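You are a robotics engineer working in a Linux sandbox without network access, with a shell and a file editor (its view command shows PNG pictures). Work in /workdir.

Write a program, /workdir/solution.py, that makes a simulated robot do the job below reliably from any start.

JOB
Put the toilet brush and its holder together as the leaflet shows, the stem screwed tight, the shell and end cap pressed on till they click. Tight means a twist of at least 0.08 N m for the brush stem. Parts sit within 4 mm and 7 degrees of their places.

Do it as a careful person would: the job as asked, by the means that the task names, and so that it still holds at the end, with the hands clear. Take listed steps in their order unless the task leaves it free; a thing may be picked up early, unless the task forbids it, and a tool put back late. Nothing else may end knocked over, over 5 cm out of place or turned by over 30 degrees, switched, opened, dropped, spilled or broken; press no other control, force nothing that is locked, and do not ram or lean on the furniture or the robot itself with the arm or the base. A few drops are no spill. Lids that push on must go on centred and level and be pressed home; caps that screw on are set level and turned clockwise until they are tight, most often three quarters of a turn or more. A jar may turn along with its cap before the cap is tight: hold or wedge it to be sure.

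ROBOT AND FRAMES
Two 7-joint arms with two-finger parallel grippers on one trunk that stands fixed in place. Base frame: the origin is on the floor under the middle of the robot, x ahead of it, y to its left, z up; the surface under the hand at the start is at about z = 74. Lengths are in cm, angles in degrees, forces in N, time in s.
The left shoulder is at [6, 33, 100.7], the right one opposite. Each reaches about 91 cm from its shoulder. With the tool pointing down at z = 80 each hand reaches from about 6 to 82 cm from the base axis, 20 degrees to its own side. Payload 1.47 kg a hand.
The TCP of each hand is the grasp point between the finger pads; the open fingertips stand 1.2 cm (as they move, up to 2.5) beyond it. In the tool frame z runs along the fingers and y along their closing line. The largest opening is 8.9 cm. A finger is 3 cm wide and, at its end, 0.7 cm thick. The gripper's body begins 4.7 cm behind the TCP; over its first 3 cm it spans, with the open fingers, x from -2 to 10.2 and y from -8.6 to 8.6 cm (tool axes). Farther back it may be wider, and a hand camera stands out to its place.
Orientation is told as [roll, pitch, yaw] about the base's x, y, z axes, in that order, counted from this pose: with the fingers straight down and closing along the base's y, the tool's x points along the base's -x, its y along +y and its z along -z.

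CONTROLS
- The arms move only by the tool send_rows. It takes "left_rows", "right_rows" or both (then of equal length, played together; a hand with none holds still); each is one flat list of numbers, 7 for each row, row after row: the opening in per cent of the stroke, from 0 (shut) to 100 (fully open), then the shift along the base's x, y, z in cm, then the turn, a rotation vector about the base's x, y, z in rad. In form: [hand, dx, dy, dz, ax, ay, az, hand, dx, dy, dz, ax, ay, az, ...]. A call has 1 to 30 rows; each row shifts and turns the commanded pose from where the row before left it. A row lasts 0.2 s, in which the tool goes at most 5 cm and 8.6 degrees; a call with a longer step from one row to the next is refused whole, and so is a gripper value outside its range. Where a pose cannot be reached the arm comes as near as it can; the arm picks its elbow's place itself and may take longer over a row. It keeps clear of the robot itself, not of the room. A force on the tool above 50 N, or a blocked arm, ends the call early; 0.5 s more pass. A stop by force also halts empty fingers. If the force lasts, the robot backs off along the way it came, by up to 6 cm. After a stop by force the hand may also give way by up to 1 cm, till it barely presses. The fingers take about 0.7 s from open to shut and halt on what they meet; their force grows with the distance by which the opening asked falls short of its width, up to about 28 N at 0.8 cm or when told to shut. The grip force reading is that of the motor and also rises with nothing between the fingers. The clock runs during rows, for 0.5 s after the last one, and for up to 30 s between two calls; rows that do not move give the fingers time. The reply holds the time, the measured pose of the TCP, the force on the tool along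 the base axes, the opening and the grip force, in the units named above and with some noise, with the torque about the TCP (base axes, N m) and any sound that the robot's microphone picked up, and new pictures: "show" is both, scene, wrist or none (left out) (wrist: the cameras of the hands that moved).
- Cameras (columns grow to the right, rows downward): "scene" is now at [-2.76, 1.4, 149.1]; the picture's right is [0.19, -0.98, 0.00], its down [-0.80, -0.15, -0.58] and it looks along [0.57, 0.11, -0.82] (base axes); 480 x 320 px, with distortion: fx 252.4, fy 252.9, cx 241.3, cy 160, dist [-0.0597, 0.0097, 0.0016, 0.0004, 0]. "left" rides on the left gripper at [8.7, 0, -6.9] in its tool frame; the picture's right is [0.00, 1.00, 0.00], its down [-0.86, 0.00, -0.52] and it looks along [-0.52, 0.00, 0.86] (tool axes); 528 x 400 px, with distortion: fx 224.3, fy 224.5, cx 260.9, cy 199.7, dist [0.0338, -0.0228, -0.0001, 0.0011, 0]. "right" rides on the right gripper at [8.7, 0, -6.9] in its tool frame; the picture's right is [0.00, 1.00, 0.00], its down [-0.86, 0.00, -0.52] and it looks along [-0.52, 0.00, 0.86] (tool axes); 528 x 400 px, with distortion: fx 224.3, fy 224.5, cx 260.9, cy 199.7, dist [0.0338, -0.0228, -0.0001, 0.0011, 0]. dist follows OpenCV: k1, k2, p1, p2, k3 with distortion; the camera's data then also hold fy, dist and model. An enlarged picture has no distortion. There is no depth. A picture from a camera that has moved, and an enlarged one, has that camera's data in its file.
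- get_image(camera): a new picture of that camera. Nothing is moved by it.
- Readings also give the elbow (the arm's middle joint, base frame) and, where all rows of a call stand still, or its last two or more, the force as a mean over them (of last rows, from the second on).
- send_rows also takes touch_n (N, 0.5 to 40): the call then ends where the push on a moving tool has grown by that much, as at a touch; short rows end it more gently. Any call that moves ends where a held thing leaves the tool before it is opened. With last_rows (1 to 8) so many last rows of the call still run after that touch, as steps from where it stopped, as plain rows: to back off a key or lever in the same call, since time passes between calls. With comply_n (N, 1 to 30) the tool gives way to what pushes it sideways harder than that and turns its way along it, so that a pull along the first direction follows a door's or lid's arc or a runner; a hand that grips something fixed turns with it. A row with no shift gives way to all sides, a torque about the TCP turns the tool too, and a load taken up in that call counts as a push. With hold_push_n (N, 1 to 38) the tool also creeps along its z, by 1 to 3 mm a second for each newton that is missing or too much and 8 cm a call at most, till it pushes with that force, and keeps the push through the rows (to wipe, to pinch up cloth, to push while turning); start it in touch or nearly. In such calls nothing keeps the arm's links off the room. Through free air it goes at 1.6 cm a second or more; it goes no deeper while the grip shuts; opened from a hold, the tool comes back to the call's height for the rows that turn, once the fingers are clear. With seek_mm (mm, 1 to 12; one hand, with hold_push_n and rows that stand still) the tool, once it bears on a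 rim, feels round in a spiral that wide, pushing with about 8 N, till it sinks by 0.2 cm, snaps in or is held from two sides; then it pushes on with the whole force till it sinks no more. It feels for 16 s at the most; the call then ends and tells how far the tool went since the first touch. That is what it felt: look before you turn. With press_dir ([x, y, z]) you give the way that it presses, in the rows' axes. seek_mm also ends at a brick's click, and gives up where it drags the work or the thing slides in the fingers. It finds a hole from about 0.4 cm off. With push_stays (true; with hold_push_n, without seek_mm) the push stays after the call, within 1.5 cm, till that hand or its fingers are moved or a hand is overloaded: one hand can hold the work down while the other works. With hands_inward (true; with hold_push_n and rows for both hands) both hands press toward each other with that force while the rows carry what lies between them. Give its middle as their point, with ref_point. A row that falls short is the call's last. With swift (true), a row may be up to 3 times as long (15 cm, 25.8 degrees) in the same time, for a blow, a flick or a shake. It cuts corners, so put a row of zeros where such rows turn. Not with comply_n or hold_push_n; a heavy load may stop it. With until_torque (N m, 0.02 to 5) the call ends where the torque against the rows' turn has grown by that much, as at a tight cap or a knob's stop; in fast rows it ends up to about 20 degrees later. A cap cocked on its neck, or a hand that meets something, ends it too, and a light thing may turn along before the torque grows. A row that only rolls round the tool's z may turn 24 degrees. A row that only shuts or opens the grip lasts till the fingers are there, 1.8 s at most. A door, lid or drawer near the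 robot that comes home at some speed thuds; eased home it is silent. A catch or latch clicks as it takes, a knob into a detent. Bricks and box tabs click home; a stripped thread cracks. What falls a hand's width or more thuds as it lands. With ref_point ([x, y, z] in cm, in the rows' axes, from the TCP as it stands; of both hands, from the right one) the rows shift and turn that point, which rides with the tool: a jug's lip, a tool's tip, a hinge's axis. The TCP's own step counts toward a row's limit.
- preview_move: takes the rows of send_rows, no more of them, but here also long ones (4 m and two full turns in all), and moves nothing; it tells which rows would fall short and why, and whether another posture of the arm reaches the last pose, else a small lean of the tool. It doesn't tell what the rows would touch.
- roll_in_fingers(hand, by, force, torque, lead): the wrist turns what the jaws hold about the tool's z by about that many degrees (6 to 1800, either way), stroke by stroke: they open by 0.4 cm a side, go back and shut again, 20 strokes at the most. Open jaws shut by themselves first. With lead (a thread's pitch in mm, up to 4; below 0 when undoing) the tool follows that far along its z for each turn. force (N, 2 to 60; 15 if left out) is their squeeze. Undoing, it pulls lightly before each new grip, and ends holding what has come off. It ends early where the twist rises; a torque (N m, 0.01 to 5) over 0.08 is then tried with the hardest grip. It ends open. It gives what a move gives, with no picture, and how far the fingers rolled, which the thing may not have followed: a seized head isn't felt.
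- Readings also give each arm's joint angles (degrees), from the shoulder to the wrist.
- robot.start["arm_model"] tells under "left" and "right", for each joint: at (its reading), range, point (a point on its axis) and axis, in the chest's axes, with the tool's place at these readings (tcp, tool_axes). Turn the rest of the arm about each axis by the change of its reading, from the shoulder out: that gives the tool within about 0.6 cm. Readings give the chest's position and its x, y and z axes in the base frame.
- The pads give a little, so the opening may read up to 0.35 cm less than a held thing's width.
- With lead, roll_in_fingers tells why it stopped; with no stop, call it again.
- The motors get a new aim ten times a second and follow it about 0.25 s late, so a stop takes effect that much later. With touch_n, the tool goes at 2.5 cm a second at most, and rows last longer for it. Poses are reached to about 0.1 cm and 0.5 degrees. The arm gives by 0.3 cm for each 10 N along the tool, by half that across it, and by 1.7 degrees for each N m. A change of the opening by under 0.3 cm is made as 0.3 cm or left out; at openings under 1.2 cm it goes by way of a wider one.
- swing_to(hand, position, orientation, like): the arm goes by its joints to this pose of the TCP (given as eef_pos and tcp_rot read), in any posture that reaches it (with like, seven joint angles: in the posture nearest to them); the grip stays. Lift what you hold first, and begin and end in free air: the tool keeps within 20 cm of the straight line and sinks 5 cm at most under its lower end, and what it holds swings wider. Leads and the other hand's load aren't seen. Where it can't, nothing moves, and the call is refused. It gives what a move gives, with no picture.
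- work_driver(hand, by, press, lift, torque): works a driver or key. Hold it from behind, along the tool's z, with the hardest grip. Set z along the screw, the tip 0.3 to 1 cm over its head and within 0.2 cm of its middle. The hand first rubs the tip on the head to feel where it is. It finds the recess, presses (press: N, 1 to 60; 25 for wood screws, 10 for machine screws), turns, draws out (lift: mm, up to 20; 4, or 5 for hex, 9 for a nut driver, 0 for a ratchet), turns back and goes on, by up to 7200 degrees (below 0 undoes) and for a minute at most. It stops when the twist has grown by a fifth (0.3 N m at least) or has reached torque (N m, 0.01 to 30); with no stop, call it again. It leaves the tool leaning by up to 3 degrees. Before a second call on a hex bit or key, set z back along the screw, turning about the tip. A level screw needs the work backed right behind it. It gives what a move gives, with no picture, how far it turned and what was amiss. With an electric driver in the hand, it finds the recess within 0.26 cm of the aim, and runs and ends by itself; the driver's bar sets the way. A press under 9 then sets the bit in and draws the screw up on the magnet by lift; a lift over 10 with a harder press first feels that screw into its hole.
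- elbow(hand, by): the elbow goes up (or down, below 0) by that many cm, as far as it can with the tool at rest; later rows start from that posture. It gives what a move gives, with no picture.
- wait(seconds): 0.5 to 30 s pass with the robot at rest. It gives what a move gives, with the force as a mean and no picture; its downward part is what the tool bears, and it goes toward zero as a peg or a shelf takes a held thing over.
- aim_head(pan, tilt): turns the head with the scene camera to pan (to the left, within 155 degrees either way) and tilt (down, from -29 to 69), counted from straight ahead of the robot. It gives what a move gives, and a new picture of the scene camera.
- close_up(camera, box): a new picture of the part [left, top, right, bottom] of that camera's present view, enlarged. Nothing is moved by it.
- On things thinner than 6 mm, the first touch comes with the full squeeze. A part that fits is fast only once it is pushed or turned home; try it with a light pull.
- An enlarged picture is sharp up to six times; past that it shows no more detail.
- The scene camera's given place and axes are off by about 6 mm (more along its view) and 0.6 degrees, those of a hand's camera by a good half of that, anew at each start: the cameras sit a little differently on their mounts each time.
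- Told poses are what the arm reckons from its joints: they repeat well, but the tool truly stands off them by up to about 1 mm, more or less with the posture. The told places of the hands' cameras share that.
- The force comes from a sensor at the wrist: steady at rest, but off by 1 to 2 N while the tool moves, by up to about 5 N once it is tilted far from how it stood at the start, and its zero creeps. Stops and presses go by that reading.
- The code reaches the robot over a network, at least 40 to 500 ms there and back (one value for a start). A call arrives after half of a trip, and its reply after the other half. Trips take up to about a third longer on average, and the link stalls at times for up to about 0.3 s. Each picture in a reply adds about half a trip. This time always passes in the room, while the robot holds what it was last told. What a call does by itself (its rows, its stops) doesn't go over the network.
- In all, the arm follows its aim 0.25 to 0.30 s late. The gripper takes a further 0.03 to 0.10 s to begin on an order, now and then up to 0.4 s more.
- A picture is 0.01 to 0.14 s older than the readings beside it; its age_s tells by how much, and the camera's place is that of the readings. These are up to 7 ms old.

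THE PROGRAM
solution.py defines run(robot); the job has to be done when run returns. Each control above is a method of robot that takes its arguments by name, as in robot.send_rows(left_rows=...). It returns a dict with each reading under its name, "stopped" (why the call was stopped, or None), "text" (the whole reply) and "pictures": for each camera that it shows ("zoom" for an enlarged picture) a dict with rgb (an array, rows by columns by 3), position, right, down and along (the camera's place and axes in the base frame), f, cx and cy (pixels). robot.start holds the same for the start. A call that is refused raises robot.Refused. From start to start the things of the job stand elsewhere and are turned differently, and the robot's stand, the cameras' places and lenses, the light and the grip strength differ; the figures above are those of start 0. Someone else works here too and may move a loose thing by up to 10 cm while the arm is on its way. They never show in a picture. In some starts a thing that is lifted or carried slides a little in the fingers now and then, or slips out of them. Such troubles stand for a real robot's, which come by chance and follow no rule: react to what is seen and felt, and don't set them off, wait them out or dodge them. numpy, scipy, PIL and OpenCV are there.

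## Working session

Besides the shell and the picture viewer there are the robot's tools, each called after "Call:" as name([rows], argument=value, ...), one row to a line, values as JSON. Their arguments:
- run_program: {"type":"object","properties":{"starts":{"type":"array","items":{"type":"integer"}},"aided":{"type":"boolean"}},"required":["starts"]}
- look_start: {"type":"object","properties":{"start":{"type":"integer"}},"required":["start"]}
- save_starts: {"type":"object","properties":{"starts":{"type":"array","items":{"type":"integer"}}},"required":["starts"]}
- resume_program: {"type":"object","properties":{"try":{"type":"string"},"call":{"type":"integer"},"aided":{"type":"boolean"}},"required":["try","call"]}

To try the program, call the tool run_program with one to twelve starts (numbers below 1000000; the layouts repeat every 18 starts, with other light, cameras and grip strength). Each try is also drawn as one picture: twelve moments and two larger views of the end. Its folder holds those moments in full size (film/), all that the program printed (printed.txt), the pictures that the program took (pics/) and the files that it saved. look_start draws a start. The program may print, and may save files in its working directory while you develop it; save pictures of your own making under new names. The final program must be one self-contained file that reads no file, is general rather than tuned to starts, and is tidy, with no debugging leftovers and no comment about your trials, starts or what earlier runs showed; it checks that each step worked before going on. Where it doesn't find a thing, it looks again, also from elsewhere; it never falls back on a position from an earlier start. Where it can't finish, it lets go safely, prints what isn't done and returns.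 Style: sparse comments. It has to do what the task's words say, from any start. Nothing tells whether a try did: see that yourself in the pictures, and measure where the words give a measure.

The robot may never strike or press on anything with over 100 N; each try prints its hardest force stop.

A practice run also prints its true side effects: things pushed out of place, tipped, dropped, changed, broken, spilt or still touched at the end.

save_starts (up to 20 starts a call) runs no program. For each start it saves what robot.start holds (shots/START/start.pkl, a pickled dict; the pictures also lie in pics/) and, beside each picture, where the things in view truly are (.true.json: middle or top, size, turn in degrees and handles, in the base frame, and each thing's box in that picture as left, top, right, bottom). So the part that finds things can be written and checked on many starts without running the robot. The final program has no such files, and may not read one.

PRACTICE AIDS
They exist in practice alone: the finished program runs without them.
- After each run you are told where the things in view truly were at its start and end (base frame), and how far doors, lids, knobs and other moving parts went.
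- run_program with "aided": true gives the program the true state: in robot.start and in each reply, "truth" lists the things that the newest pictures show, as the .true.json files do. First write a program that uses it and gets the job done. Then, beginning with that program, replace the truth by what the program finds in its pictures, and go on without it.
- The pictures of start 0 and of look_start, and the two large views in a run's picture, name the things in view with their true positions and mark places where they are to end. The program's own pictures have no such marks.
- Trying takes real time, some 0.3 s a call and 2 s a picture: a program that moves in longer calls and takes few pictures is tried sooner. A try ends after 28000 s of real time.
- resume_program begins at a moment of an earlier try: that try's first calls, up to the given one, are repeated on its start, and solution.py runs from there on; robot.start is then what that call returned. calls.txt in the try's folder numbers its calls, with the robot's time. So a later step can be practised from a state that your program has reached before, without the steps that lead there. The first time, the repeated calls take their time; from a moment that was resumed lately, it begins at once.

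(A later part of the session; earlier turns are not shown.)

```bash
cd /workdir && cat src/a_geo.py src/b_arm.py
```

```text
"""Puts the toilet brush and its holder together.

The parts are found by fitting the edges of their models to the pictures. Each is taken in a grasp
that also suits its place, or else passed to the other hand, and is measured again before it goes in.
Lengths are in cm; a pose is a 4 by 4 matrix in the base frame.
"""
import collections
import contextlib
import functools
import itertools

import cv2
import numpy as np
from numpy.linalg import inv, norm
from scipy import ndimage
from scipy.spatial import cKDTree
from scipy.spatial.transform import Rotation

X, Y, Z = np.eye(3)
TABLE = 74.0
TRUNK = 16.0
STROKE = 8.9


class Setback(Exception):
    """A step did not go as it should."""


class Refusal(Setback):
    """The robot would not carry out a call."""


# ---------------------------------------------------------------- geometry

def pose(rotation=np.eye(3), position=(0, 0, 0)):
    T = np.eye(4)
    T[:3, :3], T[:3, 3] = rotation, position
    return T


def shift(offset):
    return pose(position=offset)


def turn(axis, degrees, about=(0, 0, 0)):
    R = cv2.Rodrigues(np.radians(degrees) * np.asarray(axis, float))[0]
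    return pose(R, about - R @ about)


def unit(v):
    return v / np.maximum(norm(v, axis=-1, keepdims=True), 1e-9)


def frame(x, y, z, position):
    return pose(Rotation.from_matrix(np.array([x, y, z]).T).as_matrix(), position)


def apply(T, points):
    return points @ T[:3, :3].T + T[:3, 3]


def sweep(poses, points):
    return points @ poses[:, :3, :3].transpose(0, 2, 1) + poses[:, None, :3, 3]


def spin(A, B):
    """The rotation vector that turns pose A into pose B."""
    return Rotation.from_matrix(B[..., :3, :3] @ np.swapaxes(A[..., :3, :3], -1, -2)).as_rotvec()


def angle(A, B):
    return np.degrees(norm(spin(A, B), axis=-1))


def distance(A, B):
    return norm(B[..., :3, 3] - A[..., :3, 3], axis=-1)


def lean(T):
    return np.degrees(np.arccos(np.clip(T[2, 2], -1, 1)))


def heading(T):
    return np.degrees(np.arctan2(T[1, 0] - T[0, 1], T[0, 0] + T[1, 1]))


def between(A, B, step=4.0):
    """Evenly spaced poses on the straight way from A to B, without A."""
    way, twist = B[:3, 3] - A[:3, 3], np.degrees(spin(A, B))
    count = max(1, int(np.ceil(max(norm(way) / step, norm(twist) / 7.5))))
    return [shift(t * way) @ turn(twist, t, A[:3, 3]) @ A for t in np.arange(1, count + 1) / count]


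def eased(A, B, step):
    """The same way, with its end taken in shorter steps."""
    path = [A, *between(A, B, step)[:-2]]
    return path[1:] + between(path[-1], B, step / 2.5)


def lattice(*axes):
    return np.stack(np.meshgrid(*axes, indexing='ij'), -1).reshape(-1, len(axes))


def thinned(points, spacing):
    return points[np.unique(np.round(points / spacing), axis=0, return_index=True)[1]]


DOWN = turn(Y, 180)


# ---------------------------------------------------------------- the robot

class Chain:
    """Kinematics of one arm, for many postures at once."""

    RADII = np.array([7.5, 7.5, 7.5, 7.5, 7, 7, 7, 7, 5, 4.5, 4.5])

    def __init__(self, start, side):
        model = start['arm_model'][side]
        chest = frame(*start['chest axes'], start['chest position'])
        self.zero = np.radians(model['at'])
        self.low, self.high = np.radians(model['range']).T
        self.points = apply(chest, np.array(model['point']))
        self.axes = unit(np.array(model['axis'])) @ chest[:3, :3].T
        self.tool = chest @ frame(*model['tool_axes'], model['tcp'])

    def forward(self, q):
        """Tool poses, joint points and joint axes for postures q."""
        R, p = np.tile(np.eye(3), (len(q), 1, 1)), np.zeros((len(q), 3))
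        points, axes = np.zeros((2, len(q), 7, 3))
        for j, (point, axis) in enumerate(zip(self.points, self.axes)):
            points[:, j], axes[:, j] = R @ point + p, R @ axis
            a, K = (q[:, j] - self.zero[j])[:, None, None], np.cross(axis, -np.eye(3))
            R = R @ (np.eye(3) + np.sin(a) * K + (1 - np.cos(a)) * (K @ K))
            p = points[:, j] - R @ point
        T = np.tile(np.eye(4), (len(q), 1, 1))
        T[:, :3, :3], T[:, :3, 3] = R, p
        return T @ self.tool, points, axes

    def solve(self, goals, q, steps=30):
        """Postures near q for the goals, with costs that are infinite where they fall short."""
        goals = np.array(goals)
        for remaining in range(steps, -1, -1):
            T, points, axes = self.forward(q)
            error = np.c_[(goals[:, :3, 3] - T[:, :3, 3]) / 30, spin(T, goals)]
            if not remaining:
                break
            J = np.concatenate([np.cross(axes, T[:, None, :3, 3] - points) / 30, axes], 2)
            inverse = J @ inv(J.transpose(0, 2, 1) @ J + 0.001 * np.eye(6))
            ease = 0.6 * (np.clip(q, self.low + 0.6, self.high - 0.6) - q) - q * [0, 0, 0.25, 0, 0.05, 0, 0]
            ease *= remaining > 4
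            step = ease + (inverse @ (error - (ease[:, None] @ J)[:, 0])[..., None])[..., 0]
            step /= np.maximum(1, np.abs(step).max(1, keepdims=True) / 0.4)
            q = np.clip(q + step, self.low + 0.15, self.high - 0.15)
        room = np.c_[np.minimum(q - self.low, self.high - q), np.abs(q[:, 5]), q[:, 3] - 0.5]
        cost = q ** 2 @ [0.03, 0, 0.5, 0, 0.1, 0, 0.02] + 8 * (np.maximum(0, 0.5 - room) ** 2).sum(1)
        return q, np.where(norm(error, axis=1) < 0.004, cost, np.inf)

    def reach(self, goals):
        """The best posture for each goal, and its cost."""
        goals = np.array(goals)
        wrists = [(*bend, twist) for bend in ((0, 75), (80, 75), (-80, 75), (0, -50)) for twist in (-120, 0, 120)]
        q = np.radians([[0, 0, 0, 90, *wrist] for wrist in wrists]) * np.ones((len(goals), 1, 1))
        way = goals[:, :3, 3] - 22 * goals[:, :3, 2] - self.points[0]
        q[:, :, 0] = self.axes[0, 2] * np.arctan2(way[:, 1], way[:, 0])[:, None]
        q, cost = self.solve(np.repeat(goals, len(wrists), 0), q.reshape(-1, 7))
        best = cost.reshape(len(goals), -1).argmin(1) + len(wrists) * np.arange(len(goals))
        return q[best], cost[best]

    def stretch(self, tools):
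        """About how far the tool poses lie beyond an easy reach."""
        x, y, z = sweep(inv(tools), self.points[:1])[:, 0].T
        return np.hypot(np.hypot(x, y) - 7.6, z + 24.7) - 62.5

    def balls(self, q):
        """Centres of the balls that wrap the links."""
        T, points, axes = self.forward(q)
        shoulder, elbow, wrist = points[:, 0], points[:, 3], points[:, 5]
        forearm = axes[:, 4] * np.sign((self.points[3] - self.points[5]) @ self.axes[4])
        return np.stack([shoulder + t * (elbow - shoulder) for t in (0.3, 0.65, 1)]
                        + [wrist + t * forearm for t in (28, 21, 14, 7, 0)]
                        + [T[:, :3, 3] - t * T[:, :3, 2] for t in (26, 21, 17)], 1)


def ball_gap(first, second):
    return (norm(first[:, :, None] - second[:, None], axis=3) - Chain.RADII - Chain.RADII[:, None]).min((1, 2))


def tip(width):
    """How far the fingertips stand beyond the TCP."""
    return np.sqrt(5.5 ** 2 - (width / 2 - 0.9) ** 2) - 2.99


def hand_boxes(width):
    """Lower and upper corners of the boxes that wrap a hand, in its tool frame; the fingers come first."""
    y, z = width / 2, tip(width)
    fingers = np.array([[(-1.5, y, z - 3.8), (1.5, y + 0.7, z)],
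                        [(-0.8, y + 0.5, z - 4.5), (0.8, y + 1.3, z - 1)],
                        [(-1.2, y + 0.3, z - 7), (1.2, y + 3.2, z - 4.2)]])
    mirrored = np.sort(fingers * [1, -1, 1], 1)
    body = [[(-1.2, -5.4 - 0.73 * y, -10), (1.2, 5.4 + 0.73 * y, z - 6.2)],
            [(-2.1, -5.2, -8), (2.1, 5.2, -4.7)],
            [(-4.5, -5.2, -15), (3.9, 5.2, -7.2)],
            [(2, -2, -12), (11.2, 2, -5.5)]]
    return np.concatenate([np.stack([fingers, mirrored], 1).reshape(-1, 2, 3), body])


def box_points(boxes, spacing):
    return np.concatenate([lattice(*[np.linspace(a, b, 2 + int((b - a) / spacing)) for a, b in box.T])
                           for box in boxes])


def box_distance(boxes, tools, points):
    """For each tool pose, how far its boxes stay from the points."""
    boxes, points = np.float32(boxes)[..., None], np.float32(points).T
    low, high = boxes[:, 0].min(0) - 4, boxes[:, 1].max(0) + 4
    distances = []
    for T in np.float32(tools):
        local = T[:3, :3].T @ (points - T[:3, 3:])
        local = local[:, ((local > low) & (local < high)).all(0)]
        gap = np.maximum(boxes[:, 0] - local, local - boxes[:, 1])
        distances.append((norm(np.maximum(gap, 0), axis=1) + np.minimum(gap.max(1), 0)).min(initial=4))
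    return np.array(distances)


class Figure:
    """The room that an arm takes up at one moment."""

    def __init__(self, arm):
        self.tool, self.boxes = arm.tool, hand_boxes(arm.opening)
        self.balls = arm.chain.balls(arm.joints[None])[0]

    def hides(self, eye, points):
        rays = points - eye
        local = rays @ self.tool[:3, :3] + 1e-9
        corners = self.boxes + [[-0.25], [0.25]] - apply(inv(self.tool), eye)
        t = corners[..., None] / local.T
        enter, leave = t.min(1).max(1), t.max(1).min(1)
        by_hand = ((enter < leave) & (enter > 0) & (enter < 1)).any(0)
        along = np.clip((self.balls - eye) @ rays.T / (rays ** 2).sum(1), 0, 1)
        passing = norm(along[..., None] * rays + eye - self.balls[:, None], axis=2)
        return by_hand | (passing < Chain.RADII[:, None]).any(0)


class Link:
    """Calls the robot and keeps its newest readings and what it has heard."""

    def __init__(self, robot):
        self.robot, self.readings, self.sounds = robot, dict(robot.start), ''

    def __call__(self, control, **arguments):
        try:
            reply = getattr(self.robot, control)(**arguments)
        except self.robot.Refused as refusal:
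            raise Refusal(f'{control} was refused: {refusal}') from refusal
        self.readings.update(reply)
        self.sounds += reply.get('heard', '')
        return reply


class Arm:
    """One arm. With a part as its load, grasp is how it was taken and hold where it now sits in the tool's frame."""

    def __init__(self, link, side):
        self.link, self.side = link, side
        self.chain = Chain(link.readings, side)
        self.width = STROKE
        self.parked = self.joints
        self.load = self.grasp = self.hold = None

    def reading(self, name):
        return np.array(self.link.readings[f'{self.side}_{name}'])

    @property
    def tool(self):
        rotation = Rotation.from_euler('xyz', self.reading('tcp_rot'), degrees=True)
        return pose(rotation.as_matrix(), self.reading('eef_pos')) @ DOWN

    @property
    def joints(self):
        return np.radians(self.reading('joint angles'))

    @property
    def opening(self):
        return float(self.reading('opening'))

    def act(self, control, **arguments):
        """Tells why the call stopped early, or else gives an empty text."""
        stopped = self.link(control, **arguments)['stopped'] or ''
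        if self.load:
            self.load.pose = self.tool @ self.hold
            if self.opening < max(0.15, self.grasp.width - 1.1):
                self.load.pose = None
                self.open(self.opening + 1.2)
                self.slide(shift(4 * Z) @ self.tool)
                raise Setback('it slipped out of the fingers')
        return stopped

    def follow(self, path, **options):
        poses = np.array([self.tool, *path])
        rows = np.c_[np.full(len(path), 100 * self.width / STROKE),
                     np.diff(poses[:, :3, 3], axis=0), spin(poses[:-1], poses[1:])]
        for chunk in np.array_split(rows, -(-len(rows) // 30)):
            if stopped := self.act('send_rows', **{f'{self.side}_rows': chunk.ravel().tolist()}, **options):
                return stopped
        return ''

    def stay(self, rows, **options):
        return self.follow([self.tool] * rows, **options)

    def slide(self, goal, step=2.0, **options):
        """Goes straight to the goal, and on again where only the grip was in doubt."""
        stopped = ''
        for _ in range(3):
            if distance(self.tool, goal) > 0.03 or angle(self.tool, goal) > 0.2:
                stopped = self.follow(eased(self.tool, goal, step) + [goal], **options)
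            if 'left the tool' not in stopped:
                return stopped
            self.stay(3)
        return ''

    def feel(self, goal, force=6):
        """Goes toward the goal till it touches something twice in the same place; tells how far short that is."""
        for _ in range(4):
            before = self.tool
            if not self.slide(goal, 0.45, touch_n=force) or min(distance(self.tool, T) for T in (before, goal)) < 0.4:
                break
        return distance(self.tool, goal)

    def push(self, force, line, **options):
        """Pushes down the vertical through the pose line, making up for what the arm has given sideways so far."""
        goal = shift((self.tool - line)[2, 3] * Z) @ line
        path = between(self.tool, goal, 0.4) + [goal] * 5
        return self.follow(path, hold_push_n=force, press_dir=[0, 0, -1], **options)

    def swing(self, goal, posture):
        orientation = Rotation.from_matrix((goal @ DOWN @ turn(Y, 0.01))[:3, :3]).as_euler('xyz', degrees=True)
        with contextlib.suppress(Refusal):
            for _ in range(3):
                stopped = self.act('swing_to', hand=self.side, position=goal[:3, 3].tolist(),
                                   orientation=orientation.tolist(), like=np.degrees(posture).tolist())
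                if 'left the tool' not in stopped:
                    return stopped
        return self.slide(goal, 3)

    def open(self, width=STROKE):
        self.load = None
        if width != self.width:
            self.width = width
            self.stay(2)

    def shut_on(self, part, grasp):
        self.open(0)
        if not max(0.15, grasp.width - 0.45) < self.opening < grasp.width + 0.45:
            self.open(grasp.opening)
            raise Setback('the fingers did not get hold of it')
        self.load, self.grasp, self.hold = part, grasp, inv(grasp.tool)
        part.pose = self.tool @ self.hold

    def update_hold(self):
        self.hold = inv(self.tool) @ self.load.pose
        tool = inv(self.hold)
        if distance(tool, self.grasp.tool) > 0.6 or angle(tool, self.grasp.tool) > 8:
            self.grasp = Grasp(tool, self.grasp.width, 0, self.grasp.seats)
```

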